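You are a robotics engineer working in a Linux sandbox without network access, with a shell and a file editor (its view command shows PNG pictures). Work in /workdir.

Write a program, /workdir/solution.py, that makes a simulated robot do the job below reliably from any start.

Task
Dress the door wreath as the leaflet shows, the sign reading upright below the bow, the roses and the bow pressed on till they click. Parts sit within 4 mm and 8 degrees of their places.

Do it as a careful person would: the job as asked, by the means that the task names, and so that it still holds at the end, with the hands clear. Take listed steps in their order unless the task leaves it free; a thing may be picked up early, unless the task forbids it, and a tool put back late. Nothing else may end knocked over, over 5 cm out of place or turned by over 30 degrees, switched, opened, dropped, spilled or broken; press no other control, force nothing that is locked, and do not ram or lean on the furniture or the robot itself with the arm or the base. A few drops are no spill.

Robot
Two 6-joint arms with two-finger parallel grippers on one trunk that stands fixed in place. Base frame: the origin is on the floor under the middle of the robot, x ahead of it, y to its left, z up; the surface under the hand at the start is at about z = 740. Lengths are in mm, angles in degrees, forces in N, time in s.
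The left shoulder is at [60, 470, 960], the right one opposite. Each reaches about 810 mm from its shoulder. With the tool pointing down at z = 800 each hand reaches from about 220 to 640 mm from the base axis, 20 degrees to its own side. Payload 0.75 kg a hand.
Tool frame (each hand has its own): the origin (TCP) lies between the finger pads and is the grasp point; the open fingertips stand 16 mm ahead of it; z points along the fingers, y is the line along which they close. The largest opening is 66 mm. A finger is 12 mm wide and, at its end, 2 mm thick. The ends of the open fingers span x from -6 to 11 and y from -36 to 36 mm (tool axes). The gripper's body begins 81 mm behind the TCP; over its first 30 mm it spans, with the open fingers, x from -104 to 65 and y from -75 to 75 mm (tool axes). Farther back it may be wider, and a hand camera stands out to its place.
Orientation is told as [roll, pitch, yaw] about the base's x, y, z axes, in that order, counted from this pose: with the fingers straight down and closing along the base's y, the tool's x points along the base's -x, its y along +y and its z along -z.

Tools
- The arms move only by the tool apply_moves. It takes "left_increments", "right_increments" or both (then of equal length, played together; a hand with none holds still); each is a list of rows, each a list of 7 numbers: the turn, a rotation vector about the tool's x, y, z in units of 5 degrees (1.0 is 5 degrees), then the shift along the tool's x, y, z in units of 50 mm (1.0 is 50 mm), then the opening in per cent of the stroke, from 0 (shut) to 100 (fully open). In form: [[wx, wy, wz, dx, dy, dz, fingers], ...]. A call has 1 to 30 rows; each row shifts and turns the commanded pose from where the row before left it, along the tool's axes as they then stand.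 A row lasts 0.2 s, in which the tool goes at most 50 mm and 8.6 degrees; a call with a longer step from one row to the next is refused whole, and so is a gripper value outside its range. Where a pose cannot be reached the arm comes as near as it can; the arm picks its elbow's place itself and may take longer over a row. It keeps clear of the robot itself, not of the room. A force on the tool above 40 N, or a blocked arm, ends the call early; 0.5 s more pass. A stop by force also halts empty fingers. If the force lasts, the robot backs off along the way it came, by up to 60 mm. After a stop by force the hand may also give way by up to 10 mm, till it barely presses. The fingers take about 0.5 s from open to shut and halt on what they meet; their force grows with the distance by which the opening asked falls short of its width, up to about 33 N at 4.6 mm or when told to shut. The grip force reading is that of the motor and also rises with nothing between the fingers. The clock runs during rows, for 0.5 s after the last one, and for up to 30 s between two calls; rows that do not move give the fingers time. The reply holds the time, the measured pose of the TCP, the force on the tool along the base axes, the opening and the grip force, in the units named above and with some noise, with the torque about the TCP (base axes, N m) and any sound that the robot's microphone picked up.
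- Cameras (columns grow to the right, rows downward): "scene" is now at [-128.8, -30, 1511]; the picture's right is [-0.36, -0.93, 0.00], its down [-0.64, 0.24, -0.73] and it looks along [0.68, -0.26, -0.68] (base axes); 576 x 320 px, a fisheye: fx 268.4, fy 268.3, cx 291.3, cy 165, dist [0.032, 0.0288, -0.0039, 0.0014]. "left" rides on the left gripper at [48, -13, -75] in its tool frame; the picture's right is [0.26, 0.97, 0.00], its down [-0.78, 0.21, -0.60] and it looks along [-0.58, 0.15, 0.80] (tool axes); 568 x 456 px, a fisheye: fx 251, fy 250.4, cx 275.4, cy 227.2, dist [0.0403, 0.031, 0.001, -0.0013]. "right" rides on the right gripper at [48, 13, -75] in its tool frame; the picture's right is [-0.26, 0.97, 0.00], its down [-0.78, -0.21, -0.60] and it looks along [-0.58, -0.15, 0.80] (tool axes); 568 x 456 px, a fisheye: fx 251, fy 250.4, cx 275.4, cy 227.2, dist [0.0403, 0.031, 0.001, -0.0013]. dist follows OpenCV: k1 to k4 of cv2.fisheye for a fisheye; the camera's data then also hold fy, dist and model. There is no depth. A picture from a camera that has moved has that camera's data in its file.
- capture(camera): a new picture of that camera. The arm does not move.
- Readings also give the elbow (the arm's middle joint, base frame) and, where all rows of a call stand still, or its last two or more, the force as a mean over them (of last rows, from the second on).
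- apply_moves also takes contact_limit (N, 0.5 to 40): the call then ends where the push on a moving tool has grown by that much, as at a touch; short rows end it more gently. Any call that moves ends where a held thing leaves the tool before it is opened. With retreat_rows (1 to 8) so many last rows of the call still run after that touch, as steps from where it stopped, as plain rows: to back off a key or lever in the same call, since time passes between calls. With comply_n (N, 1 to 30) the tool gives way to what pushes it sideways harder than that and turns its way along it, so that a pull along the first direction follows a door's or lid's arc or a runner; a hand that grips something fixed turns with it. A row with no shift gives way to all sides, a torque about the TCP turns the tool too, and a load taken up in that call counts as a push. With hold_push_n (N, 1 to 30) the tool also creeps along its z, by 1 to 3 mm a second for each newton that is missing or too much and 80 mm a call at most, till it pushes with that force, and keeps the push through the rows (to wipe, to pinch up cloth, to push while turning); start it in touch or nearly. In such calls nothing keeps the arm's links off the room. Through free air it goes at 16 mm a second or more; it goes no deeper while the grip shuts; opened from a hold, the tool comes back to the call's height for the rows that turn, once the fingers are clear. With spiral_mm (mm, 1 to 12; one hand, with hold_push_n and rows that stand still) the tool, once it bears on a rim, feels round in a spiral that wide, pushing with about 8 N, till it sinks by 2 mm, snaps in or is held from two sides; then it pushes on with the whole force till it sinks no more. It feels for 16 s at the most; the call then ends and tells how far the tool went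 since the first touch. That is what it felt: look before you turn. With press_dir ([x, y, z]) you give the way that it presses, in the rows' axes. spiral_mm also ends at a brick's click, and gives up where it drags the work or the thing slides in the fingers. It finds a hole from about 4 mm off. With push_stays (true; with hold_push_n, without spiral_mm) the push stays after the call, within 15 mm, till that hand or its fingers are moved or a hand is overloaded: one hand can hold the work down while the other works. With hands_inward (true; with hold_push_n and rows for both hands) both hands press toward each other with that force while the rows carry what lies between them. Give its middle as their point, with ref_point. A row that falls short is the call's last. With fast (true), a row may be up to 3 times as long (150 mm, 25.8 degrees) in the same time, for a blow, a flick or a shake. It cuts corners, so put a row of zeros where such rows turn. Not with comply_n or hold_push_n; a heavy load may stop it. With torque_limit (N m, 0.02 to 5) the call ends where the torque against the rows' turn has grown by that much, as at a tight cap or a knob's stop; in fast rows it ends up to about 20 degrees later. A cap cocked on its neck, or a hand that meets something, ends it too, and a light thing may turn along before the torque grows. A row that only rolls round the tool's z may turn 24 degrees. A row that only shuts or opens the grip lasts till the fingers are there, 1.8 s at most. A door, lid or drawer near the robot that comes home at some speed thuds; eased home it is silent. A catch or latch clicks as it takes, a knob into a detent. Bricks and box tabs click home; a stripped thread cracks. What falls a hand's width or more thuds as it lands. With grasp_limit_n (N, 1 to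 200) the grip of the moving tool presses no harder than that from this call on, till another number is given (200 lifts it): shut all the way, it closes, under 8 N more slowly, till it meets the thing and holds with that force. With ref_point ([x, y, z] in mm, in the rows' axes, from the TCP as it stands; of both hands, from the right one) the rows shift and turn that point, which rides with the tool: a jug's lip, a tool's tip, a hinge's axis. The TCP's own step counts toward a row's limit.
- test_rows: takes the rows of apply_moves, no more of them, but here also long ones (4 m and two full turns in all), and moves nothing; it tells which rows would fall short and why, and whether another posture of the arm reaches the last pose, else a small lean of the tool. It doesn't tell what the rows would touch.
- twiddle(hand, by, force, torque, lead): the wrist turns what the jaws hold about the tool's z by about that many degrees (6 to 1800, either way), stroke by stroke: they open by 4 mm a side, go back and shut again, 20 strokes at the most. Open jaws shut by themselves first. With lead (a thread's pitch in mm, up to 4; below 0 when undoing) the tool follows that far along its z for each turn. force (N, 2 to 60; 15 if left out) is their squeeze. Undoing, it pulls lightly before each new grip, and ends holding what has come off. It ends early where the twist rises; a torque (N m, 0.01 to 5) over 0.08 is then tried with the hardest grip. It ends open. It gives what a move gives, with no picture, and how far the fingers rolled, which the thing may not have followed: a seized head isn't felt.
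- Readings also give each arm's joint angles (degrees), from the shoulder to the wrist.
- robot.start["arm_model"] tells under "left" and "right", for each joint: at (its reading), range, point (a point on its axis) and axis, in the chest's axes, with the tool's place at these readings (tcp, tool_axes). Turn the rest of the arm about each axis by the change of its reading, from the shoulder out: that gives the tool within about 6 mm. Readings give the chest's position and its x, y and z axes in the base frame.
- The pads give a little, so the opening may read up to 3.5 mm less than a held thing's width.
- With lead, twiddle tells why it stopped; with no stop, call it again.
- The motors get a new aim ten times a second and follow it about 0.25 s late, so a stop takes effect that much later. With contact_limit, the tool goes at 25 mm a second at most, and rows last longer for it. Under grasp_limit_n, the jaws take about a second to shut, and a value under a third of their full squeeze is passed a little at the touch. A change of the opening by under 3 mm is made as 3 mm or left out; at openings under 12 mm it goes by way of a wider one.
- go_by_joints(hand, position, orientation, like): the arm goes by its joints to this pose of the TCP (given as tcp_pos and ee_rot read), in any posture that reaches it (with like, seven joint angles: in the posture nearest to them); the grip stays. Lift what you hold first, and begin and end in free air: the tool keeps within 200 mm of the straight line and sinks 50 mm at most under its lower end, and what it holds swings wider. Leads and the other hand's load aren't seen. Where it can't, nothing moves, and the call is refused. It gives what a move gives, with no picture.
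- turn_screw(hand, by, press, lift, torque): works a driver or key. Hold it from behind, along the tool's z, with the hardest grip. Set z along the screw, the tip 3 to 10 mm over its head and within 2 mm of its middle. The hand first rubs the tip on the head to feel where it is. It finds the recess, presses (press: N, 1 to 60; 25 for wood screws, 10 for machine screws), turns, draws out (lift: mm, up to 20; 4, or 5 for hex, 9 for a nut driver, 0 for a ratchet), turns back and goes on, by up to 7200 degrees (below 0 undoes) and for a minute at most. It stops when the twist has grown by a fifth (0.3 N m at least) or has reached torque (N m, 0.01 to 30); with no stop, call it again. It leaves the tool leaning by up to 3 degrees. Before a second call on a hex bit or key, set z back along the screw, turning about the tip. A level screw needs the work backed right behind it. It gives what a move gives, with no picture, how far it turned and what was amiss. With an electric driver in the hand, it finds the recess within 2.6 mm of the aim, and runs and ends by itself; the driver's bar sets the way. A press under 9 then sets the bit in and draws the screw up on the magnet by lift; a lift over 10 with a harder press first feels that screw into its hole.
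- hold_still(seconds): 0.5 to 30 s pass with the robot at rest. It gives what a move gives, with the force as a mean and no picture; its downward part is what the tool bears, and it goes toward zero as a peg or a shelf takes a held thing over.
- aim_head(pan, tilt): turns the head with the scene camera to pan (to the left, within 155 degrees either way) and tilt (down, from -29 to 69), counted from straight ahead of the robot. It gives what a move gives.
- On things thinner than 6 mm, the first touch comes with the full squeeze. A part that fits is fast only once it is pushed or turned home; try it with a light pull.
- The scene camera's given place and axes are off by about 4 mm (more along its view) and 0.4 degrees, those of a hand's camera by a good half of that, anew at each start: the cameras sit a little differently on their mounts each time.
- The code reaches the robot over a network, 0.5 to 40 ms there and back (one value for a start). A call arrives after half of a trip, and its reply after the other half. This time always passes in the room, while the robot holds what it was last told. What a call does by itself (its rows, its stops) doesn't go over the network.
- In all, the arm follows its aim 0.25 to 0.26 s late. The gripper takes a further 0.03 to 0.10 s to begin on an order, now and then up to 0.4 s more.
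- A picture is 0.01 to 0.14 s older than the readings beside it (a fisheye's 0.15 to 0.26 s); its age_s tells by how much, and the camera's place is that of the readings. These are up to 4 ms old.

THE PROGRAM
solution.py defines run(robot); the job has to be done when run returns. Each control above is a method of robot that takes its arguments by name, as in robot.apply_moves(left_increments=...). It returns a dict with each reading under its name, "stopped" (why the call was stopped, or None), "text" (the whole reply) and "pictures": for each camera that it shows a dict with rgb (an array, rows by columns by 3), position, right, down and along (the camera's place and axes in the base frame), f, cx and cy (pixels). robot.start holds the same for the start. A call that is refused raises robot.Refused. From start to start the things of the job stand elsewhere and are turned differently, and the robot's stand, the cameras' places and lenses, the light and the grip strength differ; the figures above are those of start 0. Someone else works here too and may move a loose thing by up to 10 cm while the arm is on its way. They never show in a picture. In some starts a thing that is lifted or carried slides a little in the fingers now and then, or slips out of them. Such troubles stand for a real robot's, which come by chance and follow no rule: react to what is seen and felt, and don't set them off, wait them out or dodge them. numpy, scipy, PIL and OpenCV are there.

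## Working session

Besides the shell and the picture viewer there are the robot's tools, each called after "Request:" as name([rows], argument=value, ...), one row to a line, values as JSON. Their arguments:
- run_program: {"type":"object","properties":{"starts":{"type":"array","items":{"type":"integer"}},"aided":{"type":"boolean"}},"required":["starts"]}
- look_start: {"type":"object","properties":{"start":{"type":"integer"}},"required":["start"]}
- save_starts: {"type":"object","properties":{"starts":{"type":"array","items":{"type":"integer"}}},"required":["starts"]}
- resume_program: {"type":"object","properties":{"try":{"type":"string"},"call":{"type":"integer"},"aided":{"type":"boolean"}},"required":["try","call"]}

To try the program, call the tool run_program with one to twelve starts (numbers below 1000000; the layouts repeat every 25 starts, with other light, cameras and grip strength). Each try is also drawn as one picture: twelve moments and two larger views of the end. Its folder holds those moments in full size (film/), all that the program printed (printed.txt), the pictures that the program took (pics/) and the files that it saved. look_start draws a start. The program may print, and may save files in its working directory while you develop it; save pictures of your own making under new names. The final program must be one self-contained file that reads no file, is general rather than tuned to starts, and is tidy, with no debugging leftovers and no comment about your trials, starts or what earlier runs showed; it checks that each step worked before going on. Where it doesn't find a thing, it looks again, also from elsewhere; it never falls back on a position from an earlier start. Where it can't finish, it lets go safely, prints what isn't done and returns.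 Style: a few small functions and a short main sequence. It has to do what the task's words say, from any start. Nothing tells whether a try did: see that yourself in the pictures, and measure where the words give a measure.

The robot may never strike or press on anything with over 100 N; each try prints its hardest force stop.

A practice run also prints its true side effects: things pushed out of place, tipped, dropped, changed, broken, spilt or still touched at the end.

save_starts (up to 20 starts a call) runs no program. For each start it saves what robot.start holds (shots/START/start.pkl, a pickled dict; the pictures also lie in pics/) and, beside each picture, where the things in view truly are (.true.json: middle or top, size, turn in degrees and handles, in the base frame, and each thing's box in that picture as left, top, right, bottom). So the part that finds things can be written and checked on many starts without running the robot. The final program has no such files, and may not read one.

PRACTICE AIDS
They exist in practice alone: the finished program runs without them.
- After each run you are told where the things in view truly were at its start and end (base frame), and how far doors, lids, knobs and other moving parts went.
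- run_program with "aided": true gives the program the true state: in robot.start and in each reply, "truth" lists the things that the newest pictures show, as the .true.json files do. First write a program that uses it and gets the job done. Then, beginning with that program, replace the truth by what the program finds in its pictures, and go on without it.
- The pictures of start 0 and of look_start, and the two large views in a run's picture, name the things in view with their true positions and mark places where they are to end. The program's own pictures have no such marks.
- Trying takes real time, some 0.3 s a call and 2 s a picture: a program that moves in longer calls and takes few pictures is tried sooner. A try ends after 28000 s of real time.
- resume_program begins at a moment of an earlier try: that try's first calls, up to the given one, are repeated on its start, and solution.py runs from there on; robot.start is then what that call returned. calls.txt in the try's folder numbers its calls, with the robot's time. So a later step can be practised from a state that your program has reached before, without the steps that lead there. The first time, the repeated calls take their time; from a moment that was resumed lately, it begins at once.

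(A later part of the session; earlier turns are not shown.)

```bash
cd /workdir && sed -n 1,520p solution.py
```

```text
"""Dress the door wreath: find each part with the hand cameras and set it on its peg, in the leaflet's order."""
from contextlib import suppress
from copy import copy
from dataclasses import dataclass, replace
from functools import partial
from itertools import chain, product

import cv2
import numpy as np
from scipy.optimize import least_squares
from scipy.spatial.transform import Rotation

TABLE, BOARD, DISC, PEG_TOP, SAFE = 740.0, 749.0, 775.0, 796.0, 895.0
UP = np.array([0.0, 0.0, 1.0])


class Trouble(Exception):
    """A step that did not work out."""


# ---------------------------------------------------------------- geometry
# Poses are 4x4 matrices in mm; most of these helpers also take stacks of them.

def turn(axis, degrees):
    """Pose that turns about the x, y or z axis."""
    c, s = np.cos(np.radians(degrees)), np.sin(np.radians(degrees))
    i, j = {"x": (1, 2), "y": (2, 0), "z": (0, 1)}[axis]
    pose = np.zeros(np.shape(c) + (4, 4)) + np.eye(4)
    pose[..., i, i], pose[..., i, j], pose[..., j, i], pose[..., j, j] = c, -s, s, c
    return pose


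def shift(vector, rotvec=None):
    """Pose from a position and an optional rotation vector in degrees."""
    pose = np.zeros(np.shape(vector)[:-1] + (4, 4)) + np.eye(4)
    pose[..., :3, 3] = vector
    if rotvec is not None:
        pose[:3, :3] = cv2.Rodrigues(np.radians(np.asarray(rotvec, float)))[0]
    return pose


def lifted(pose, height):
    return shift(height * UP) @ pose


def apply(pose, points):
    offset = pose[..., None, :3, 3] if pose.ndim > 2 and np.ndim(points) > 1 else pose[..., :3, 3]
    return np.asarray(points, float) @ np.swapaxes(pose[..., :3, :3], -1, -2) + offset


def inverse(pose):
    return np.linalg.inv(pose)


def rotvec(pose):
    return Rotation.from_matrix(pose[:3, :3]).as_rotvec(degrees=True)


def norm(vector):
    return np.sqrt(np.einsum("...i,...i", vector, vector))


def ramp(value, low, high):
    return np.clip((value - low) / (high - low), 0, 1)


def arccos(value):
    return np.degrees(np.arccos(np.clip(value, -1, 1)))


def wrap(degrees, period=360):
    return (degrees + period / 2) % period - period / 2


def bearing(vector):
    return np.degrees(np.arctan2(vector[..., 1], vector[..., 0]))


def heading(degrees):
    return turn("z", degrees)[..., :3, 0]


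def leaning(position, azimuth, tilt):
    """Tool pose with the fingers leaning from straight down toward an azimuth."""
    return shift(position) @ turn("z", azimuth) @ turn("y", 180 - tilt)


def lathe(profile, sides=24):
    """Points of a solid of revolution given as (radius, height) pairs."""
    return np.concatenate([radius * heading(np.arange(sides) * 360 / sides) + height * UP for radius, height in profile])


def box(xs, ys, zs):
    return np.array([(x, y, z) for x in xs for y in ys for z in zs], float)


# -------------------------------------------------------------------- arms

UPPER_ARM, KINK = np.hypot(60, 300), np.degrees(np.arctan2(60, 300))
LOW = np.array([-170, -100, 24, -170, 12, -172])
HIGH = np.array([170, 69, 170, 170, 122, 172])
SLACK = np.array([0.09, 0.82, 0.3, 0.05, 0.05, 0.05])  # degrees by which friction holds a joint back
DROOP = np.array([0.0, -0.7, 0.1, 0.0, -0.2, 0.0])  # degrees by which a joint is led against gravity
STIFFNESS = np.array([1, 4.5, 3.8, np.inf, 1.5, np.inf])  # N m per degree


class Arm:
    """One arm: kinematics with calibrated errors, and moves that make up for joint friction."""

    def __init__(self, robot, name):
        self.robot, self.name = robot, name
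        self.side = 1 if name == "right" else -1
        self.shoulder = np.array([60.0, -470.0 * self.side, 960.0])
        self.errors, self.base = np.zeros(15), np.eye(4)
        self.way, self.opening, self.clicked = np.zeros(6), 100.0, False
        self.load, self.origin, self.glances = None, None, []  # the kind of part held, where it lay, the latest views of it
        self.grasped, self.held = None, None  # its pose in the tool's frame: when it was taken, and as it is seen now
        self.read(robot.start)
        self.sent = self.forward(self.joints)
        self.mount = inverse(self.sent) @ camera_pose(robot.start["pictures"][name])

    def forward(self, q):
        pose = shift(self.shoulder) @ turn("z", self.side * q[0]) @ turn("y", q[1]) @ shift([60, 0, 300])
        pose = pose @ turn("y", q[2]) @ shift([0, 0, 300]) @ turn("z", self.side * q[3])
        return pose @ turn("y", q[4]) @ turn("z", self.side * q[5]) @ shift([0, 0, 200])

    def backward(self, pose):
        """Joint angles of a pose; the elbow comes out straight where it is too far away."""
        wrist = pose[..., :3, 3] - 200 * pose[..., :3, 2] - self.shoulder
        span, azimuth = np.minimum(norm(wrist), UPPER_ARM + 300), bearing(wrist)
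        elbow = arccos((span ** 2 - UPPER_ARM ** 2 - 300 ** 2) / (600 * UPPER_ARM)) + KINK
        lift = arccos((span ** 2 + UPPER_ARM ** 2 - 300 ** 2) / (2 * span * UPPER_ARM))
        lean = arccos(wrist[..., 2] / norm(wrist)) - lift - KINK
        hand = turn("y", -lean - elbow) @ turn("z", -azimuth) @ pose
        roll, pitch, spin = bearing(hand[..., 2]), arccos(hand[..., 2, 2]), bearing(hand[..., 2, :2] * [-1, 1])
        return np.stack([self.side * azimuth, lean, elbow, self.side * roll, pitch, self.side * spin], -1)

    def offsets(self, q, errors):
        """True minus read joint angles: encoder offsets and sag under gravity."""
        upper, fore, hand = (np.sin(np.radians(q[..., links].sum(-1) + kink))
                             for links, kink in (([1], KINK), ([1, 2], 0), ([1, 2, 4], 0)))
        sag = np.stack([upper + 0.6 * fore - 1.3, fore - 1, hand], -1) * errors[12:]
        return errors[:6] + sag @ np.eye(6)[[1, 2, 4]]

    def tool(self, q=None, errors=None):
        """True tool pose at read joint angles."""
        q, errors = self.joints if q is None else q, self.errors if errors is None else errors
        return self.base @ self.forward(q + self.offsets(q, errors))

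    def eye(self, q, errors):
        """True pose of the hand camera at read joint angles."""
        return self.tool(q, errors) @ shift(errors[6:9]) @ self.mount @ shift([0, 0, 0], errors[9:12])

    def solve(self, pose):
        """Joint readings at which the tool truly has this pose."""
        q = self.backward(inverse(self.base) @ pose)
        return q - self.offsets(q, self.errors)

    def margin(self, pose):
        """Degrees left to the nearest joint limit, or as good as that to the trunk; below zero the pose is out of reach."""
        q, (x, y, _) = self.solve(pose), np.moveaxis(apply(pose, (0, 0, -200)), -1, 0)
        return np.minimum(np.minimum(q - LOW, HIGH - q).min(-1), (x - 180 - 55 * ramp(abs(y), 250, 130)) / 4)

    def read(self, reply):
        roll, pitch, yaw = reply[self.name + "_ee_rot"]
        pose = shift(reply[self.name + "_tcp_pos"]) @ turn("z", yaw) @ turn("y", pitch) @ turn("x", roll) @ turn("y", 180)
        self.joints, self.width = self.backward(pose), reply[self.name + "_gripper_width"]
        self.clicked |= "snap" in reply["text"]

    def send(self, commands, pace=40.0, rest=0, **options):
        """Play commanded joint angles at no more than pace mm a row, then some rows at rest."""
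        rows = []
        for command in commands:
            last = self.backward(self.sent)
            poses = [self.forward(q) for q in np.linspace(last, command, 5)]
            steps = [inverse(a) @ b for a, b in zip(poses, poses[1:])]
            length = 4 * max(max(norm(step[:3, 3]) / (pace if rows else 45), norm(rotvec(step)) / 7.5) for step in steps)
            for q in np.linspace(last, command, int(length) + 2)[1:]:
                step, self.sent = inverse(self.sent) @ self.forward(q), self.forward(q)
                rows.append([*(rotvec(step) / 5).tolist(), *(step[:3, 3] / 50).tolist(), self.opening])
        rows += [[0, 0, 0, 0, 0, 0, self.opening]] * rest
        for first in range(0, len(rows), 30):
            try:
                reply = self.robot.apply_moves(**{self.name + "_increments": rows[first:first + 30]}, **options)
            except self.robot.Refused as refusal:
                reply = {**self.robot.hold_still(seconds=0.5), "stopped": str(refusal)}
            self.read(reply)
            if reply["stopped"] or "out of reach" in reply["text"]:
                self.sent, self.way = self.forward(self.joints + DROOP), np.zeros(6)
                raise Trouble(f"the {self.name} arm stopped short: {reply['stopped'] or 'out of reach'}")

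    def follow(self, path, pace=40.0, free=True):
        """Go through joint angles, leading each joint by its friction."""
        path, commands = [self.joints, *path], []
        for here, there in zip(path, path[1:]):
            self.way = np.where(abs(there - here) > 0.04, np.sign(there - here), self.way)
            commands += [q + DROOP + SLACK * self.way for q in ([there] if commands else [here, there])]
        self.send(commands, pace)
        if free:
            self.sent = self.forward(commands[-1] + 0.8 * (self.joints - path[-1]))

    def line(self, pose, pace=15.0, free=True):
        """Go to a pose on a straight line; free tells that nothing is touched on the way."""
        start = self.tool()
        step = inverse(start) @ pose
        count = int(max(norm(step[:3, 3]) / 15, norm(rotvec(step)) / 5)) + 1
        shares = np.arange(1, count + 1) / count
        self.follow([self.solve(start @ shift(step[:3, 3] * f, rotvec(step) * f)) for f in shares], pace, free)

    def settle(self, pose, point, within=0.8, height=2.0):
        """Correct until a point of the tool is where the pose puts it, within so much on the level and in height.

        Where corrections pile up in vain, the hand touches something, and they are taken back."""
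        total = miss = np.zeros(3)
        for _ in range(8):
            before, miss = miss, apply(self.tool(), point) - apply(pose, point)
            if norm(miss / [within, within, height]) < 1:
                return
            total = miss + total * (norm(miss) > 0.6 * norm(before))
            if norm(total) > 18:
                self.sent, self.way = shift(-0.6 * total) @ self.sent, np.zeros(6)
                self.send([self.joints + DROOP])
                if norm(miss) > 4.5:
                    raise Trouble(f"something is in the way of the {self.name} hand")
                return
            self.follow([self.solve(pose)], 5)

    def press(self, pose, force):
        """Lead the joints beyond a pose by what it takes to push straight down with a force."""
        q = self.solve(pose)
        levers = np.array([self.forward(q + step)[2, 3] - self.forward(q)[2, 3] for step in np.eye(6) * np.degrees(1e-3)])
        self.send([q + DROOP + SLACK * self.way - force * levers / STIFFNESS], rest=1)

    def seek(self):
        """Sink with a light push; on a peg's tip, feel round till the hole is found."""
        with suppress(Trouble):
            self.send([], rest=3, hold_push_n=5, spiral_mm=4, press_dir=(-self.tool()[2, :3]).tolist())
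        self.sent, self.way = self.forward(self.joints + DROOP), np.zeros(6)

    def holds(self):
        return self.load is not None and self.width > self.load.width / 2

    def raised(self, pose, height=SAFE):
        """The pose at a height that clears the table, drawn in where the arm is too short for it."""
        pose = lifted(pose, max(0, height - pose[2, 3]))
        inward = heading(bearing(self.shoulder - pose[:3, 3]))
        while self.solve(pose)[2] < LOW[2] + 1:
            pose = shift(inward * 3) @ pose
        return pose

    def travel(self, pose):
        """Go to a pose by way of the free air above the table."""
        if self.tool()[2, 3] < SAFE - 10:
            self.line(self.raised(self.tool()), 25)
        path = np.linspace(self.joints, self.solve(self.raised(pose)), 9)[1:]
        self.follow([self.solve(self.raised(self.tool(q), SAFE - 10)) for q in path])
        if pose[2, 3] < SAFE:
            self.line(pose, 25)

    def home(self):
        azimuth = -12 * self.side
        pose = leaning(self.shoulder + 380 * heading(azimuth) + 20 * UP, azimuth, 0)
        if norm(self.tool()[:3, 3] - pose[:3, 3]) > 20:
            self.travel(pose)

    def fingers(self, width, **options):
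        self.opening = float(np.clip(width / 0.66, 0, 100))
        self.send([], rest=1, **options)
        self.send([], rest=2, **options)

    def look(self):
        """A picture from the hand's camera; it also tells how a load now lies in the fingers."""
        self.send([], rest=1)
        picture = self.robot.capture(camera=self.name)["pictures"][self.name]
        view = View(picture, self)
        if self.load:
            if not self.holds():
                raise Trouble(f"the {self.load.name} has slipped out of the fingers")
            glance = View(picture, self, tips=4)
            glance.pose = inverse(glance.tool) @ glance.pose
            self.glances = self.glances[-2:] + [glance]
            self.held = in_hand(self.glances, self.load, self.grasped)
            view.hide(view.tool @ self.held, self.load.solids, 4)
        return view


# ---------------------------------------------------------------- pictures

CELL = 3  # mm that a cell of an overhead image spans
FINGER = [[(x, y, z) for x, z, thick in corners for y in (0, thick)] for corners in (
    [(11, 16, 2.5), (-1, 16, 2.5), (24, -44, 20), (-11, -63, 24), (24, -63, 24)],
    [(24, -44, 20), (34, -54, 23), (34, -64, 23), (30, -81, 26), (-14, -81, 26), (-11, -63, 24)])]


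def finger_solids(width, steps=7):
    """The fingers at an opening, as convex point sets in the tool frame."""
    blend = np.linspace(0, 1, steps)[:, None, None, None]
    solids = [(np.array(part) + [0, width / 2, 0]) * [1, side, 1] for part in FINGER for side in (-1, 1)]
    return [np.unique((solid[:, None] * blend + solid[None] * (1 - blend)).reshape(-1, 3), axis=0) for solid in solids]


def camera_pose(picture):
    pose = shift(picture["position"])
    pose[:3, :3] = Rotation.from_matrix(np.transpose([picture["right"], picture["down"], picture["along"]])).as_matrix()
    return pose


def blur(image, sigma):
    return cv2.GaussianBlur(image.astype(np.float32), (0, 0), sigma)


def sample(image, pixels):
    return cv2.remap(image, np.array(pixels, np.float32, ndmin=3), None, cv2.INTER_LINEAR)


class View:
    """A picture with its lens, the place that it was taken from, and the pixels that nothing hides."""

    def __init__(self, picture, arm=None, tips=16):
        self.focus, self.centre = np.array([picture["f"], picture["fy"]]), np.array([picture["cx"], picture["cy"]])
        self.dist, self.pose = picture["dist"], camera_pose(picture)
        self.colour, self.layers = blur(picture["rgb"] / 255, 0.6), {}
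        rows, columns = np.indices(self.colour.shape[:2])
        self.clear = (np.hypot(columns - self.centre[0], rows - self.centre[1]) < 1.12 * self.focus[0]).astype(np.float32)
        self.clear[:3], self.clear[-3:], self.clear[:, :3], self.clear[:, -3:] = 0, 0, 0, 0
        if arm:
            self.joints = arm.backward(self.pose @ inverse(arm.mount))
            self.tool, self.pose = arm.tool(self.joints), arm.eye(self.joints, arm.errors)
            self.hide(self.tool, [solid[solid[:, 2] <= tips + 0.1] for solid in finger_solids(arm.width)], 6)

    def layer(self, feature):
        """The image that a feature function makes of the picture."""
        if feature not in self.layers:
            self.layers[feature] = feature(self.colour).astype(np.float32)
        return self.layers[feature]

    def hide(self, pose, solids, margin):
        """Leave the pixels of convex solids out of what is measured."""
        for solid in solids:
            hull = cv2.convexHull(np.clip(self.project(apply(pose, solid)), -2000, 2000).astype(np.int32))
            cv2.fillConvexPoly(self.clear, hull, 0)
            cv2.polylines(self.clear, [hull], True, 0, 2 * margin)

    def lens(self, local):
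        """Pixels of points in the camera's frame."""
        radius = np.maximum(norm(local[..., :2]), 1e-9)
        angle = np.arctan2(radius, local[..., 2])
        bent = angle * np.polyval([*self.dist[::-1], 1], angle ** 2)
        return self.centre + self.focus * local[..., :2] * (bent / radius)[..., None]

    def project(self, points):
        return self.lens(apply(inverse(self.pose), points))


def redness(colour):
    red, green, blue = cv2.split(colour)
    return ramp((red - np.maximum(green, blue)) / (red + 0.03), 0.4, 0.6)


def greenness(colour):
    red, green, blue = cv2.split(colour)
    return ramp((green - np.maximum(red, blue)) / (green + 0.06), 0.04, 0.14)


def goldness(colour):
    """Golden, or glaring as satin does."""
    red, green, blue = cv2.split(colour)
    return np.maximum(ramp((green - blue) / (green + 0.03), 0.3, 0.55) * (red > green), ramp(green, 0.75, 0.88))


def warmth(colour):
    red, green, blue = cv2.split(colour)
    return ramp((red - blue) / (red + 0.03), 0.1, 0.25) * (green > blue)


def greyness(colour):
    return 1 - ramp((colour.max(2) - colour.min(2)) / (colour.max(2) + 0.03), 0.1, 0.45)


def whiteness(colour):
    return colour.min(2) ** 2


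def ink(colour):
    """Crimson, as the sign's lettering is."""
    red, green, blue = cv2.split(colour)
    return ramp((red - 2 * green + blue) / (red + 0.03), 0.05, 0.25)


def novelty(colour):
    """How much each pixel stands out from the smooth board or table around it."""
    root = np.sqrt(colour)
    return ramp(norm(root - cv2.medianBlur((root * 255).astype(np.uint8), 17) / 255), 0.02, 0.07)


def brass(colour):
    """Standing out and not green, as the hanging loop is."""
    return novelty(colour) * (1 - greenness(colour))


def wiry(colour):
    """On a thin line, the more so on a yellow one."""
    def ridge(image, kind):
        return cv2.morphologyEx(image, kind, cv2.getStructuringElement(cv2.MORPH_ELLIPSE, (9, 9)))

    red, green, blue = cv2.split(colour)
    line = np.maximum(*(norm(ridge(np.sqrt(colour), kind)) for kind in (cv2.MORPH_TOPHAT, cv2.MORPH_BLACKHAT)))
    yellow = ridge((np.minimum(red, green) - blue) / (green + 0.05), cv2.MORPH_TOPHAT)
    return (ramp(line, 0.02, 0.12) + ramp(yellow, 0.03, 0.15)) / 2 * (1 - greenness(colour))


def figured(colour):
    return cv2.morphologyEx(novelty(colour).astype(np.float32), cv2.MORPH_CLOSE, np.ones((7, 7)))


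def petals(colour):
    """Grey and finely figured, as the white roses are."""
    return figured(colour) * (0.4 + 0.6 * greyness(colour)) * (1 - redness(colour))


def ribbon(colour):
    """Golden and finely figured, as the bow is."""
    return figured(colour) * (0.2 + 0.5 * goldness(colour) + 0.3 * warmth(colour))


def grid(centre, half, step=CELL):
    """Places on the level of the centre."""
    x, y = np.meshgrid(*(np.arange(-h, h + step / 2, step) for h in np.broadcast_to(half, 2)), indexing="ij")
    return np.dstack([x, y, 0 * x]) + centre


def overhead(views, places, *features):
    """Each feature's mean at the places over the views that show them; near views count more."""
    total, weights = np.zeros((len(features),) + places.shape[:2]), 0.05
    for view in views:
        pixels = view.project(places)
        weight = sample(view.clear, pixels) * np.minimum((350 / norm(places - view.pose[:3, 3])) ** 3, 1)
        total, weights = total + [weight * sample(view.layer(feature), pixels) for feature in features], weights + weight
    return total / weights


def mean_over(image, kernel):
    return cv2.filter2D(image, -1, kernel / kernel.sum(), borderType=cv2.BORDER_CONSTANT)


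def around(image, outer, inner=0):
    """Mean of an overhead image over a disc or a ring around each cell."""
    radius = norm(grid([0, 0, 0], outer // CELL * CELL))
    return mean_over(image, (radius <= outer) & (radius >= inner))


def oblong(image, half, yaw):
    """Mean of an overhead image over a turned rectangle around each cell."""
    places = apply(turn("z", -yaw), grid([0, 0, 0], norm(half) // CELL * CELL))
    return mean_over(image, (abs(places[..., :2]) <= half).all(2))


def peak(places, score):
    return places.reshape(-1, 3)[score.argmax()], score.max()


# ----------------------------------------------------------- outline fitting

ROUGH = 0.03


def outline(project, solids, spacing=3.0):
    """Points on the outline of a union of convex solids, their outward normals in the picture, and their solids."""
    hulls = []
    for solid, pixels in zip(solids, np.split(project(np.concatenate(solids)), np.cumsum([len(s) for s in solids]))):
        order = cv2.convexHull(pixels.astype(np.float32), returnPoints=False)[:, 0]
        order = np.append(order, order[0])
        sides = np.diff(pixels[order], axis=0)
        lengths = norm(sides) + 1e-9
        along, outward = np.append(0, np.cumsum(lengths)), sides[:, ::-1] * [1, -1] / lengths[:, None]
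        stops = np.arange(0, along[-1], spacing)
        side = np.searchsorted(along, stops, "right") - 1
        share = ((stops - along[side]) / lengths[side])[:, None]
        hulls.append((solid[order[side]] * (1 - share) + solid[order[side + 1]] * share, outward[side],
                      pixels[order[side]] + sides[side] * share, outward, (pixels[order[:-1]] * outward).sum(1)))
    points, normals, pixels = (np.concatenate([hull[k] for hull in hulls]) for k in range(3))
    free = np.all([((pixels + 1.5 * normals) @ outward.T - levels).max(1) > 0.5 for *_, outward, levels in hulls], 0)
    return points[free], normals[free], np.repeat(range(len(hulls)), [len(hull[0]) for hull in hulls])[free]


def edges(view, features, pixels, normals, reach):
    """How far along each normal the thing seems to end, and how sure that is.

    Its edge is a change of colour with calm beyond it, or one at which the thing's feature falls."""
    steps = np.arange(-reach - 3, reach + 8)
    lines = pixels[:, None] + normals[:, None] * steps[:, None]
    colour = sample(view.layer(np.sqrt), lines)
    inside = sum(sample(view.layer(feature), lines) * (features == feature)[:, None] for feature in set(features))
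    change, at = norm(colour[:, 2:] - colour[:, :-2]), np.arange(2 * reach + 1) + 2
    before, peak, after = (change[:, at + k] for k in (-1, 0, 1))
    beyond = np.mean([change[:, at + k] for k in (3, 4, 5, 6)], 0)
    fall = ramp(inside[:, at - 1] - inside[:, at + 3], -0.15, 0.35)
    sure = (peak >= before) * (peak > after) * (peak / (peak + 0.04 + 3 * beyond) + peak / (peak + 0.04) * fall) / 2 * ramp(fall, -0.1, 0.2)
    best = np.arange(len(pixels)), np.argmax(sure * np.exp(-0.5 * (steps[at + 1] / reach) ** 2), 1)
    between = 0.5 * (before - after)[best] / np.minimum((before - 2 * peak + after)[best], -1e-6)
    return best[1] - reach + np.clip(between, -0.5, 0.5), sure[best]


def fit(views, solids, feature, place, sigma, reaches, start=None):
    """Parameters that lay the solids' outline on the edges in the views, and how well it then lies.

    place(parameters, view) is the pose of the solids in the camera's frame; sigma is each parameter's spread.
    The outline of a thick solid is only roughly known, so it counts less, the more so from close by."""
    sigma, rough = np.array(sigma, float), ROUGH * np.array([np.ptp(solid, axis=0).min() for solid in solids])
    x, features = 0 * sigma if start is None else start, np.broadcast_to(feature, len(solids))
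    for reach in reaches:
        rows = [np.zeros((0, len(x) + len(views) + 3))]
        for view, bias in zip(views, 0.3 * np.eye(len(views))):
            pose = place(x, view)
            points, normals, owners = outline(lambda p: view.lens(apply(pose, p)), solids)
            pixels, *moved = view.lens(apply(np.array([pose] + [place(x + step, view) for step in np.diag(sigma) / 100]), points))
            slopes = 100 * ((moved - pixels) * normals).sum(2).T
            doubt = 3 * rough[owners] ** 2 * (view.focus[0] / norm(apply(pose, points))) ** 3
            found = np.c_[slopes, np.tile(bias, (len(pixels), 1)), np.transpose(edges(view, features[owners], pixels, normals, reach)), doubt]
            rows.append(found[sample(view.clear, pixels)[0] > 0.9])
```

```bash
cd /workdir && sed -n 520,1080p solution.py
```

```text
            rows.append(found[sample(view.clear, pixels)[0] > 0.9])
        rows = np.concatenate(rows)
        slope, (miss, sure, doubt) = rows[:, :-3], rows[:, -3:].T
        pull, left = np.r_[-x / sigma, np.zeros(len(views))], miss
        for scale in (1, 0.5, 0.3, 0.3):
            trust = sure ** 2 / (0.5 + doubt / 2) / (1 + left ** 2 / ((scale * reach) ** 2 + doubt / 8))
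            step = np.linalg.solve(slope.T @ (slope * trust[:, None]) + np.eye(len(pull)), slope.T @ (trust * miss) + pull)
            left = miss - slope @ step
        x = x + step[:len(x)] * sigma
    return x, np.sum(sure * np.exp(-left ** 2 / (6 + doubt / 8))) / (len(left) + 15)


def refine(views, solids, feature, pose, sigma, reaches=(8, 5, 3, 3), frame=None):
    """The pose, shifted along and turned about the axes of a frame, that fits the views best, and how well."""
    frame = shift(pose[:3, 3]) if frame is None else frame
    eyes, local = {view: inverse(view.pose) @ frame for view in views}, inverse(frame) @ pose
    x, score = fit(views, solids, feature, lambda x, view: eyes[view] @ shift(x[:3], x[3:]) @ local, sigma, reaches)
    return frame @ shift(x[:3], x[3:]) @ local, score


def best(tries):
    """The try with the highest score, which is its last item."""
    return max(tries, key=lambda found: found[-1])


# ------------------------------------------------------------------- parts
# A part's frame lies at the foot of its hole, with x toward the top of the wreath.

PEGS = 100 * heading(45 * np.arange(8))
PEG_NAMES = ("top", "top left", "left", "bottom left", "bottom", "bottom right", "right", "top right")


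def peg_solids():
    return [lathe([(3.2, 0), (3.2, 10)], 12), lathe([(2.1, 10), (2.1, 17), (1.1, 20)], 12), lathe([(9.2, 0), (9.2, -1.2)])]


def rose_solids(wide, high):
    bloom = lathe([(9.3, 10), (18.3, 13.9), (23.5, 21.8), (26.2, 32), (25.4, 39), (14.9, 42.2)])
    return [bloom * [wide, wide, high], lathe([(6.5, 0), (6.5, 10)], 12)]


def rosette_solids():
    half = np.array([(7, 3, 2.4), (14, 9, 4.5), (22, 12.4, 6.3), (30, 12.3, 6.8), (38, 8.3, 5.6), (44.7, 0, 3.4)])
    return [apply(turn("z", 72 * k - 90), np.r_[half, half * [1, -1, 1]]) for k in range(5)] + [lathe([(8, 0), (8, 10)], 16)]


def bow_solids():
    angle = np.arange(12) * np.pi / 6
    out, up = np.sin(angle / 2), np.sin(angle)
    half = [np.concatenate([apply(turn("z", swing), np.c_[length * out, side * (5 + 3.5 * out), 18.3 + height * up])
                            for side in (-1, 1)]) for swing, length, height in ((73, 40.4, 7), (102.2, 34.6, 8.1))]
    half.append(np.array([(-5, 0, 18.6), (-4, 7, 18.6), (-37, 25, 9.7), (-44, 10, 10.3)]))
    return half + [solid * [1, -1, 1] for solid in half] + [lathe([(4, 17), (6.5, 22), (4, 28)], 8), lathe([(6.5, 0), (6.5, 14)], 12)]


def loop_solids():
    return [lathe([(7.8, 0), (7.8, 10.4)], 16), box((6, 26), (-3.6, 3.6), (0, 3)), lathe([(23.6, 0.2), (23.6, 2.2)], 32) + [47, 0, 0]]


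def wire_score(lines):
    """How clearly a circle of wire shows in the third worst of its eight sectors."""
    places, sectors = grid([0, 0, 0], 39), []
    for angle in range(0, 360, 45):
        inner, wire, outer = (mean_over(lines, (abs(wrap(bearing(places) - angle)) <= 22.5) & (abs(norm(places) - radius) <= half))
                              for radius, half in ((10, 5), (22.5, 3), (34, 4)))
        sectors.append(wire - np.maximum(inner, outer))
    return 2 * np.sort(sectors, 0)[2]


def plate_score(novel, grey, crimson):
    plate = novel + grey
    shape = np.max([oblong(plate, (21, 114), yaw) - oblong(plate, (39, 132), yaw) for yaw in range(0, 180, 6)], 0)
    return 2 * shape * ramp(around(crimson, 21), 0, 0.12)


def rests(*tilts):
    """Ways to lie: for each tilt, given as (degrees, toward, step of yaw, period of yaw), a stack of all its yaws."""
    return [turn("z", np.arange(0, period, step) + toward) @ turn("y", tilt) @ turn("z", -toward) for tilt, toward, step, period in tilts]


@dataclass(eq=False)
class Kind:
    """What the parts of one sort have in common."""
    name: str
    solids: list  # its shape, as convex point sets
    feature: callable  # what tells it from its background
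    bulk: list  # (x, y, radius, top) of upright cylinders that hold it
    grip: float  # height at which the finger tips hold it
    width: float  # its width there
    seats: tuple = ()  # the pegs that each part goes on
    middle: tuple = (0, 0, 0)  # the point at which it is spotted
    radius: float = 0  # about how far it reaches from there
    clues: tuple = ()  # features whose overhead images go into score
    score: callable = None
    rests: tuple = ()  # orientations in which it may lie
    period: int = 360  # degrees after which it looks the same
    spins: tuple = tuple(range(0, 360, 6))  # directions in which the hand may lean over it
    play: int = 0  # degrees by which closing fingers may straighten it
    offsets: tuple = (0,)  # places along its y at which it may be held
    depth: float = 0  # how far behind the finger tips the pads bear on it
    clicks: bool = False

    @property
    def pinch(self):
        return self.grip + self.depth


ROSETTE = Kind("leaf rosette", rosette_solids(), greenness, [(0, 0, 42, 6), (0, 0, 8, 10)], grip=5.5, width=15,
               seats=((5,), (7,), (3,), (1,)), middle=(0, 0, 5), radius=42, clues=(greenness,),
               score=lambda green: around(green, 36), period=72,
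               rests=rests((0, 0, 12, 72), (28, 0, 24, 360), (28, 36, 24, 360)))
SIGN = Kind("sign", [box((-20, 20), (-112, 112), (0.8, 4.5))], greyness, [(0, y, 23, 5) for y in range(-96, 97, 32)],
            grip=-5, width=39, seats=((2, 6),), middle=(0, 0, 4), radius=110, clues=(novelty, greyness, ink),
            score=plate_score, rests=rests((0, 0, 6, 180), (18, 90, 8, 360)), spins=(90, 270), offsets=range(-80, 81, 20))
LOOP = Kind("hanging loop", loop_solids(), brass, [(0, 0, 8, 10), (47, 0, 25, 3)], grip=4.5, width=15,
            seats=((0,),), middle=(47, 0, 2), radius=30, clues=(wiry,), score=wire_score,
            rests=rests((0, 0, 15, 360), *((28, toward, 20, 360) for toward in (0, 90, 180, 270))),
            spins=tuple(6 * round(22.5 * flat / 6) for flat in range(16)))
RED = Kind("red rose", rose_solids(1, 1), redness, [(0, 0, 27, 43)], grip=19, width=51,
           seats=((1,), (3,), (7,), (5,)), middle=(0, 0, 25), radius=27, clues=(redness,), score=lambda red: around(red, 21),
           rests=rests((0, 0, 1, 1), *((tilt, 0, 30, 360) for tilt in (56, 90, 130)), (180, 0, 1, 1)),
           period=6, depth=13, clicks=True)
WHITE = Kind("white rose", rose_solids(0.87, 0.965), petals, [(0, 0, 24, 41)], grip=18, width=44,
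             seats=((2,), (4,), (6,)), middle=(0, 0, 24), radius=24, clues=(petals,),
             score=lambda grey: around(grey, 19) - 0.5 * around(grey, 42, 32), rests=RED.rests, period=6, depth=13, clicks=True)
BOW = Kind("bow", bow_solids(), goldness, [(0, 22, 23, 27), (0, -22, 23, 27), (-22, 0, 28, 22)], grip=19.5, width=14,
           seats=((0,),), middle=(-6, 0, 16), radius=42, clues=(ribbon,), score=lambda gold: 1.25 * around(gold, 27),
           rests=rests((0, 0, 20, 360), (42, 0, 15, 360), (30, 105, 20, 360), (30, -105, 20, 360), (180, 0, 20, 360)),
           spins=(90, 270), play=30, clicks=True)
PEG = Kind("peg", peg_solids(), whiteness, [], grip=12.5, width=4.5)
VINE = Kind("vine", [], None, [], grip=-17, width=46, spins=(90, 270))
LEAF = Kind("leaf", [], None, [], grip=1, width=24, spins=(0, 180))
WIRE = Kind("wire", [], None, [], grip=-4, width=5, spins=(90, 270))
LEAFLET_ORDER = (ROSETTE, SIGN, LOOP, RED, WHITE, BOW)


def other_hold(frame, **hold):
    """The bow as a kind that is held elsewhere than at its knot, and the frame of that hold."""
    solids = [apply(inverse(frame), solid) for solid in BOW.solids]
    return replace(BOW, solids=solids, middle=apply(inverse(frame), BOW.middle), **hold), frame


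STEM, STEM_FRAME = other_hold(shift(14 * UP) @ turn("x", 180), grip=6, width=13, spins=Kind.spins, play=0)
LOBES = dict(other_hold(shift([0, 29 * side, 18.3]) @ turn("x", -90 * side) @ turn("z", 90), bulk=[(0, 0, 43, -58)],
                        grip=-5, depth=5, width=15) for side in (-1, 1))


def seat_on_ring(kind, pegs):
    return shift(PEGS[list(pegs)].mean(0) + 11.5 * kind.clicks * UP)


def handles(kind, pose, pinned):
    """(kind, pose) of the places by which a part on its peg can be turned."""
    if kind is ROSETTE:
        return [(LEAF, pose @ turn("z", angle - 90) @ shift([30, 0, 0])) for angle in range(0, 360, 72)]
    if kind is LOOP and pinned:
        return [(WIRE, pose @ shift([47, 0, -1]) @ turn("z", angle) @ shift([22.5, 0, 0])) for angle in (-90, -75, -60, 60, 75, 90)]
    return [(kind, pose)]


def middle_of(kind, pose):
    return apply(pose, kind.middle)


def cylinders(parts):
    """(x, y, radius, top) of upright cylinders that hold these (kind, pose)."""
    rows = [[*apply(pose, (x, y, top / 2))[:2], radius, apply(pose, lathe([(0, 0), (0, top), (radius, top / 2)]) + [x, y, 0])[:, 2].max()]
            for kind, pose in parts for x, y, radius, top in kind.bulk]
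    return np.reshape(rows, (-1, 4))


def gaps(places, obstacles):
    """Level distance from each place to the nearest cylinder."""
    return (norm(places[..., None, :2] - obstacles[:, :2]) - obstacles[:, 2]).min(-1, initial=np.inf)


# -------------------------------------------------------------------- ring

ERROR_SIGMA = [1.5, 1, 1, 3, 2, 3, 2, 2, 2, 0.3, 0.3, 0.3, 0.3, 0.3, 0.3]
LEAVES = (69, 112, 135, 168, 192, 223, 237, 258, 292)  # bearings from the top peg at which the vine's rim has a leaf
GAPS = (2, 124, 159, 178, 203, 215, 245, 249, 272, 283, 302, 313, 325, 347, 357)  # and at which it has none


def ring_centre(views, near, half):
    """Middle of the best ring of leaves on the table, and how much of it shows."""
    places = grid([*near[:2], 770], half)
    green, = overhead(views, places, greenness)
    score = around(green, 122, 78) - 0.5 * around(green, 55)
    return peak(places + (DISC - 770) * UP, score)


def spot_pegs(view, near):
    """Bearings and pixels of the white peg discs, found without trusting the camera's pose."""
    centre = ring_centre([view], near, 190)[0] + UP
    places = grid(centre, 150, 1.5)
    white, clear = (sample(image, view.project(places)) for image in (view.colour.min(2), view.clear))
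    spots = (blur(white, 3) - blur(white, 9)) * (blur(clear, 4) > 0.97) * (abs(norm(places - centre) - 100) < 18)
    peaks = places[(spots == cv2.dilate(spots, np.ones((21, 21)))) & (spots > 0.45 * spots.max())]
    angles = bearing(peaks - centre)
    regular = abs(wrap(angles - peg_phase(angles), 45)) < 9
    return angles[regular], view.project(peaks[regular])


def peg_phase(angles):
    return np.degrees(np.angle(np.exp(8j * np.radians(angles)).sum())) / 8


def top_first(views, ring):
    """The bare ring's pose with x toward its top peg, where its uneven leaves clearly tell which that is.

    The pegs look alike, but each takes only its own kind of part."""
    turns = ring @ turn("z", 45 * np.arange(8))
    green, = overhead(views, apply(turns, 118 * heading(LEAVES + GAPS) - 3 * UP), greenness)
    scores = green[:, :len(LEAVES)].mean(1) - green[:, len(LEAVES):].mean(1)
    return turns[scores.argmax()] if scores.max() - np.sort(scores)[-2] > 0.2 else ring


def calibrate(arm, views, near):
    """The arm's errors and the bare ring's pose that agree best with the views, and each view's agreement."""
    spots = [spot_pegs(view, near) for view in views]
    yaw = peg_phase(np.concatenate([angles for angles, _ in spots]))
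    sigma, solids = np.r_[6, 6, 10, ERROR_SIGMA], [solid + peg for peg in PEGS for solid in peg_solids()]

    def ring(x):
        return shift(near + [x[0], x[1], 0]) @ turn("z", yaw + x[2])

    def place(x, view):
        return inverse(arm.eye(view.joints, x[3:])) @ ring(x)

    def cost(x):
        misses = [view.lens(apply(place(x, view), PEGS[np.rint((angles - yaw) / 45).astype(int) % 8] + UP)) - pixels
                  for view, (angles, pixels) in zip(views, spots)]
        return np.r_[np.concatenate(misses).ravel() / 2, x / sigma]

    x = least_squares(cost, least_squares(cost, 0 * sigma, loss="soft_l1").x, loss="cauchy").x
    x, _ = fit(views, solids, whiteness, place, sigma, (4, 3, 2, 2), x)
    return x[3:], ring(x), [fit([view], solids, whiteness, lambda _, v: place(x, v), [1], [2])[1] for view in views]


def viewpoint(arm, target, azimuth, tilt, distance, sight=(-0.33, 0.1, 0.94), lowest=855):
    """A reachable tool pose from which the hand camera sees a target along a line of sight, or None."""
    pose = leaning([0, 0, 0], azimuth, tilt)
    ray = pose[:3, :3] @ (np.array(sight) * [1, -arm.side, 1])
    poses = shift(target - np.outer(distance + np.arange(0, 250, 10), ray) - pose[:3, :3] @ arm.mount[:3, 3]) @ pose
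    return next(iter(poses[(poses[:, 2, 3] >= lowest) & (arm.margin(poses) > 0)]), None)


def ring_views(arm, centre):
    """Pictures of the ring from postures that differ enough to tell the joints' errors apart."""
    views, toward = [], bearing(centre - arm.shoulder)
    for swing, tilt, spin, aside, distance in [(0, 10, 0, 0, 300), (-45, 20, -10, -40, 220), (-35, 35, 25, 30, 180),
                                               (0, 35, -30, 0, 170), (35, 35, -20, -30, 180), (45, 20, 10, 40, 220),
                                               (25, 5, 20, 0, 200), (-25, 5, -20, 0, 200), (0, 25, 0, 0, 150)]:
        for short in range(0, 200, 30):
            target = centre + aside * heading(toward + 90) - short * heading(toward)
            pose = viewpoint(arm, target, toward + swing, tilt, distance)
            if pose is not None and arm.margin(pose @ turn("z", spin)) > 0:
                arm.travel(pose @ turn("z", spin))
                views.append(arm.look())
                break
    return views


def views_of(arm, targets, distance, **sight):
    """A picture of each (target, swing, tilt); the hand swings less, or stays short of it, where it must."""
    views = []
    for target, swing, tilt in targets:
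        toward = bearing(target - arm.shoulder)
        poses = (viewpoint(arm, target - short * heading(toward), toward + swing * share, tilt + 12 * (1 - share), distance, **sight)
                 for short in range(0, 200, 25) for share in (1, 0.6))
        pose = next((pose for pose in poses if pose is not None), None)
        if pose is not None:
            arm.travel(pose)
            views.append(arm.look())
    if not views:
        raise Trouble(f"the {arm.name} hand cannot look there")
    return views


def survey_views(arm, middle):
    """Pictures of the arm's half of the table, taken past the finger tips."""
    stops = [(-140, 420, 5), (110, 400, 15), (110, 220, 15), (-140, 230, 5), (-120, 30, 10), (80, 30, 20)]
    return views_of(arm, [(middle + [x, -arm.side * y, 0], 0, tilt) for x, y, tilt in stops], 290, sight=(-0.12, 0, 1))


def close_views(arm, target, distance=150):
    return views_of(arm, [(target, swing, tilt) for swing, tilt in ((-40, 20), (40, 20), (0, 5))], distance)


# ----------------------------------------------------------- finding the parts

BOARD_HALF = np.array([180, 400])
SURE, LIKELY, FAINT = 0.42, 0.3, 0.25  # scores of a fit or a sighting


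def tilt_of(pose):
    return arccos(pose[..., 2, 2])


def yaw_of(pose):
    return bearing(pose[..., :2, 0] + pose[..., 1::-1, 1] * [1, -1])


def levelled(pose, point=(0, 0, 0)):
    """The pose set upright about one of its points."""
    return shift(apply(pose, point)) @ turn("z", yaw_of(pose)) @ shift(-np.array(point))


def find_board(views, near):
    places = grid([*near[:2], BOARD], (330, 560))
    wood, = overhead(views, places, warmth)
    yaw, middle, _ = best((yaw, *peak(places, oblong(wood, BOARD_HALF, yaw) - 0.6 * oblong(wood, BOARD_HALF + 30, yaw)))
                          for yaw in range(-15, 16, 3))
    top = box(*np.outer(BOARD_HALF, (-1, 1)), (0,))
    return refine(views, [top], warmth, shift(middle) @ turn("z", yaw), [6, 6, 0.01, 0.01, 0.01, 2], (10, 6, 4))[0]


def floor(board, points):
    return np.where((abs(apply(inverse(board), points)[..., :2]) < BOARD_HALF).all(-1), BOARD, TABLE)


def fitted(kind, views, pose, reaches=(6, 4, 3, 3), spread=6):
    """The pose of a part, refined from a guess, and how well it fits."""
    lean = 1 if kind.clicks and tilt_of(pose) < 10 else 5
    return refine(views, kind.solids, kind.feature, pose, [spread] * 3 + [lean, lean, 1.6 * spread], reaches,
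                  shift(middle_of(kind, pose)))


def squeezed(kind, held, grasp):
    """A part's pose in the tool's frame once the pads have closed on it: midway between them and square to them."""
    pinch, along = apply(held, kind.pinch * UP), held[:3, :3] @ np.cross(UP, grasp[:3, 1])
    square = along * [1, 0, 1]
    return shift(pinch * [1, 0, 1], np.degrees(np.cross(along, square / norm(square)))) @ shift(-pinch) @ held


def in_hand(glances, kind, grasped):
    """The pose of a held part in the tool's frame. All glances come from one side, so it stays close to the grasp."""
    sigma = np.array([1.1, 0.7, 1.1, *((0.7, 2, 0.7) if kind is SIGN else (3, 0.8, 3))]) / np.sqrt(len(glances))
    pose, score = refine(glances, kind.solids, kind.feature, grasped, sigma, frame=shift(apply(grasped, kind.pinch * UP)))
    return pose


def right_way_up(views, sign):
    """The sign's pose with the bulk of its lettering, the small letters, in its lower half."""
    writing, = overhead(views, apply(sign, grid([0, 0, 4.5], (14, 70), 1)), ink)
    return sign if writing[:10].mean() > writing[-10:].mean() else sign @ turn("z", 180)


def unlikeliness(kind, pose, views, board, heap):
    """What counts against a pose: that it is tipped, sunk into the table or afloat, or overturned with no green stem showing."""
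    points = apply(pose, np.concatenate(kind.solids))
    stem = overhead(views, apply(pose, lathe([(5, 1)], 8))[None], greenness).mean() if tilt_of(pose) > 75 else 0.4
    afloat = abs((points[:, 2] - floor(board, points)).min() - heap / 2) - heap / 2
    return 0.03 * (tilt_of(pose) > 25) + 0.15 * ramp(afloat, 8, 23) + 0.2 * (0.4 - stem)


def search(kind, views, middle):
    """Fits of a part in all the ways in which it may lie around a point."""
    for attitudes in kind.rests:
        rough = [fitted(kind, views, pose, (12, 8, 4)) for pose in shift(middle) @ attitudes @ shift(-np.array(kind.middle))]
        for (pose, _), nudge in product(sorted(rough, key=lambda found: -found[1])[:3], 7 * np.r_[np.eye(3), -np.eye(3), [[0, 0, 0]]]):
            yield fitted(kind, views, shift(nudge) @ pose, (8, 5, 3, 3))


def recognise(kind, views, near, board, heap=0):
    """The pose of the part of this kind near a place, and how well it fits the close views; it may lie on things heap mm high."""
    near = np.array([*near[:2], floor(board, near) + kind.middle[2]])
    levels = [grid(near + rise * UP, 2 * kind.radius + 30) for rise in np.arange(-9, 26 + heap, 6)]
    middle, clue = best(peak(places, kind.score(*overhead(views, places, *kind.clues)) - ramp(norm((places - near)[..., :2]), 20, 120))
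                        for places in levels)
    tries = []
    for nudge in (0, *(14 * heading(np.array([180, 270, 90, 0])) + 8 * UP)):
        tries += search(kind, views, middle + nudge)
        pose, score = max(tries, key=lambda found: found[1] - unlikeliness(kind, found[0], views, board, heap))
        if score > SURE:
            break
    if kind.clicks and tilt_of(pose) < (15 if kind is BOW else 30):
        pose, score = fitted(kind, views, levelled(pose, kind.middle))
    score = min(score - max(unlikeliness(kind, pose, views, board, heap), 0), clue + 0.3 * ramp(tilt_of(pose), 10, 20))
    return right_way_up(views, pose) if kind is SIGN else pose, score


def spot(views, region, weight, missing, known):
    """(kind, rough pose, score) of what looks like the missing parts; the places of other parts count less."""
    sightings, known = [], list(known)
    for kind in filter(missing.get, (RED, ROSETTE, LOOP, SIGN, BOW, WHITE)):
        places = region + (kind.middle[2] - 2 + 10 * (kind is SIGN)) * UP
        score = weight(kind, places) * kind.score(*overhead(views, places, *kind.clues))
        for other, pose in known:
            taken = gaps(places, cylinders([(other, pose)])) < 15
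            score = np.where(taken, 0 if other is kind else np.minimum(score, FAINT + 0.05 * score), score)
        for count in range(missing[kind] + 2):
            place, value = peak(places, score)
            score = score * (norm(places - place) > 1.5 * kind.radius)
            sightings.append((kind, shift(place - kind.middle), value if count < missing[kind] else min(value, SURE)))
        known += [(kind, pose) for other, pose, value in sightings if other is kind and value > SURE]
    return [sighting for sighting in sightings if sighting[2] > FAINT]


# ---------------------------------------------------------------- planning

SPINS, TILTS, HOVER = np.arange(0, 360, 6), np.arange(-140, 141, 5), 32
EASY, FAIR, HARD = 3, 8, 16  # bounds of strain
ON_ITS_SIDE = turn("y", [78, 86])  # as far as one grasp can right a rose that lies on its face
ON_AN_EDGE = (*ON_ITS_SIDE, *turn("x", [75, -75, 83, -83]), turn("y", -70))  # from these the bow falls toward its stem


def grasps(kind):
    """Tool poses in a part's frame, by the direction and the amount of the hand's lean."""
    points = np.c_[5 + 0.12 * np.clip(TILTS, -45, 45) * (not kind.depth), 0 * TILTS, 16 - kind.depth + 0 * TILTS]
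    return leaning(kind.pinch * UP, SPINS[:, None], TILTS) @ shift(-points)


def hovering(tool):
    """A tool pose raised within the plane between the fingers, so that they pass a part on both sides."""
    way = UP - tool[..., 2:3, 1] * tool[..., :3, 1]
    return shift(HOVER * way / way[..., 2:]) @ tool


def opening(kind):
    return min(kind.width + (14 if kind.grip < 10 else 20), 66)


def hand_points(width):
    """Points that outline the fingers, the camera and the gripper's body."""
    rim = [(x, y, z) for x in (-104, -60, -20, 20, 65) for y in range(-75, 76, 25) for z in (-81, -111)
           if abs(y) == 75 or x in (-104, 65) or z == -81]
    return np.concatenate(finger_solids(width, 4)[:2] + [box((24, 34), (-width / 2 - 23, width / 2 + 23), (-54,)), rim])


def strain(bench, arm, kind, poses, obstacles):
    """How awkward each tool pose is; infinite where it is out of reach or the hand would hit something."""
    margin, down = np.zeros(poses.shape[:-2]), poses[..., 2, 2] < -0.5
    margin[down] = np.minimum(arm.margin(poses[down]), arm.margin(hovering(poses[down])) + 3)
    cost, near = np.full(margin.shape, np.inf), margin > 0.5
    points, q = apply(poses[near], hand_points(opening(kind))), arm.solve(poses[near])
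    gap = np.full(len(points), 30.0)
    for x, y, radius, top in obstacles:
        gap = np.minimum(gap, np.maximum(np.hypot(points[..., 0] - x, points[..., 1] - y) - radius, points[..., 2] - top).min(1))
    low = (points[..., 2] - floor(bench.board, points)).min(1)
    x, y, z = np.moveaxis(apply(inverse(bench.board), points), -1, 0)
    beyond = np.maximum(np.minimum(x - 190 - z / 3, 330 - abs(y)), np.minimum(y - 430, 70 - z)).max(1, initial=0)
    tried = sum(4 * (norm((poses[near] - pose)[:, :3, 3]) < 40) * (norm((poses[near] - pose)[:, :3, :3].reshape(-1, 9)) < 0.6)
                for pose in bench.failed)
    cost[near] = (tried + 4 * np.exp(-margin[near] / 8) + 8 * np.exp(-margin[near] / 1.5) + np.exp(-(q[:, 4] - 12) / 12)
                  + (q[:, 3] / 110) ** 2 + (q[:, 5] / 160) ** 2 + np.minimum(beyond / 15, 3)
                  + np.where((gap > -1) & (low > -1), 6 * np.exp(-gap / 4) + 2 * np.exp(-low / 3), np.inf))
    return cost


def table(bench, arm, kind, pose):
    """Strain of every grasp of a part at a pose."""
    cost, allowed = np.full((len(SPINS), len(TILTS)), np.inf), np.isin(SPINS, kind.spins)
    cost[allowed] = strain(bench, arm, kind, pose @ grasps(kind)[allowed], bench.obstacles(kind, pose))
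    return cost + ((TILTS - 30) / 70) ** 2


def onward(bench, arm, kind, goal):
    """Strain of every grasp at a goal, with the part in whichever of its like turns is easiest."""
    cost = table(bench, arm, kind, goal)
    return np.min([np.roll(cost, angle // 6, 0) for angle in range(0, 360, kind.period)], 0)


def plays(bench, kind, pose):
    """(pose, cost) of the ways in which the fingers may come at a part: askew where it gives, higher where it lies flat.

    The upright bow topples where a finger comes in low among its tails."""
    upright, angles = tilt_of(pose) < 7, range(-kind.play, kind.play + 1, 10)
    pose = levelled(pose) if upright else pose
    pose = lifted(pose, max(0, floor(bench.board, pose[:3, 3]) + 1 + 1.2 * kind.depth - apply(pose, kind.pinch * UP)[2]))
    return [(pose @ shift((kind.grip - max(a, 0) / 7) * UP, [0, a, b]) @ shift(-kind.grip * UP),
             (a * a + b * b) / 150 + FAIR * (upright and a < 0)) for a in angles for b in angles]


def distrust(reach, grasp):
    """Extra strain of taking a part straight to its seat where the fingers came at it much askew."""
    return HARD * (norm(rotvec(inverse(reach) @ grasp)) > 16)


def best_grasp(bench, kind, pose, goals):
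    """(arm, tool pose in the part's frame, grasp, strain) of the easiest way to take a part to one of the (goal, cost)."""
    options = [(None, None, None, np.inf)]
    for arm, offset in product(bench.arms, kind.offsets):
        hold = shift([0, offset, 0])
        takings = [(inverse(pose) @ aim, table(bench, arm, kind, aim @ hold) + extra) for aim, extra in plays(bench, kind, pose)]
        if min(cost.min() for _, cost in takings) < np.inf:
            first, *others = [onward(bench, arm, kind, goal @ hold) + extra for goal, extra in goals]
            for askew, cost in takings:
                cost += np.min([first + distrust(askew, np.eye(4)), *others], 0)
                grasp = hold @ grasps(kind).reshape(-1, 4, 4)[cost.argmin()]
                options.append((arm, askew @ grasp, grasp, cost.min() + abs(offset) / 15))
    return min(options, key=lambda option: option[-1])


def best_goal(bench, arm, goals):
    """(index, turn about its axis, strain) of the goal that is easiest for the part as it lies in the fingers."""
    turns = turn("z", np.arange(0, 360, arm.load.period))
    costs = np.array([strain(bench, arm, arm.load, goal @ turns @ inverse(arm.held), bench.obstacles(arm.load, goal)) + extra
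                      for goal, extra in goals])
    index, like = np.unravel_index(costs.argmin(), costs.shape)
    return index, turns[like], costs.min()


def resting_places(bench, kind, attitude, near, count, keep_off=()):
    """Poses on free patches of the board near a place, for a part in an attitude and turned in various ways."""
    places = grid([20, 0, 0], BOARD_HALF - kind.radius // 2 - [40, 20], 15).reshape(-1, 3)
    places, centre, poses = apply(bench.board, places), bench.ring[:3, 3] - (DISC - BOARD) * UP, []
    places = np.array([*places[norm(places - centre) > 100]] + [centre] * (kind is ROSETTE))
    obstacles = np.array([*bench.obstacles(kind, attitude, np.inf), *keep_off, *bench.blocked])
    lowest = apply(attitude, np.concatenate(kind.solids))[:, 2].min()
    centred = shift(-middle_of(kind, attitude) * [1, 1, 0] - lowest * UP) @ attitude
    for turned in turn("z", np.arange(0, 360 if tilt_of(attitude) > 10 else kind.period, 30)) @ centred:
        room = np.min([gaps(places + [x, y, 0], obstacles) - radius for x, y, radius, _ in cylinders([(kind, turned)])], 0)
        cost = np.where(room > 8, norm(places - near) - 3 * np.minimum(room, 30), np.inf)
        for _ in range(count):
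            if np.isfinite(cost.min()):
                poses.append(shift(places[cost.argmin()]) @ turned)
                cost[norm(places - places[cost.argmin()]) < 80] = np.inf
    return poses


def stopovers(bench, kind, attitude, pose, seat):
    """(resting place, cost of going on from there to a seat), near the middle and near the part's present pose."""
    bringing = [onward(bench, arm, kind, seat) for arm in bench.arms]
    nears = np.array([330, seat[1, 3] / 3, BOARD]), pose[:3, 3] * [0.8, 1, 1]
    return [(place, 2 + min(HARD, *((table(bench, arm, kind, place) + cost).min() for arm, cost in zip(bench.arms, bringing))))
            for near in nears for place in resting_places(bench, kind, attitude, near, 3)]


# --------------------------------------------------------------- the work bench

BOARD_PINS = [(x, y) for x in (-130, -45, 40) for y in (-190, -275, -360)] + [(133, -297)]
BATTENS = [(x, y) for x in range(-140, -89, 10) for y in (205, 325)]


class Bench:
    """What is known of the board, the ring, the parts on it and the loose parts."""

    def __init__(self, robot):
        self.robot, self.arms = robot, [Arm(robot, "right"), Arm(robot, "left")]
        self.board, self.ring, self.placed, self.sightings = None, None, [], []
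        self.blocked, self.failed, self.misses = [], [], 0  # resting places, grasps and aims that did not work
        self.released = {}  # where a part of each kind last left the fingers
        self.leeway = 0  # mm by which the fingers may brush against other things

    def nearest_arm(self, place):
        return min(self.arms, key=lambda arm: norm(arm.shoulder - place))

    def use(self, arm):
        """Send the other arm out of this one's way."""
        for other in self.arms:
            if other is not arm:
                other.home()
        return arm

    def seat(self, kind, pegs):
        return self.ring @ seat_on_ring(kind, pegs)

    def missing(self, kind):
        return len(kind.seats) - sum(other is kind for other, _ in self.placed)
```

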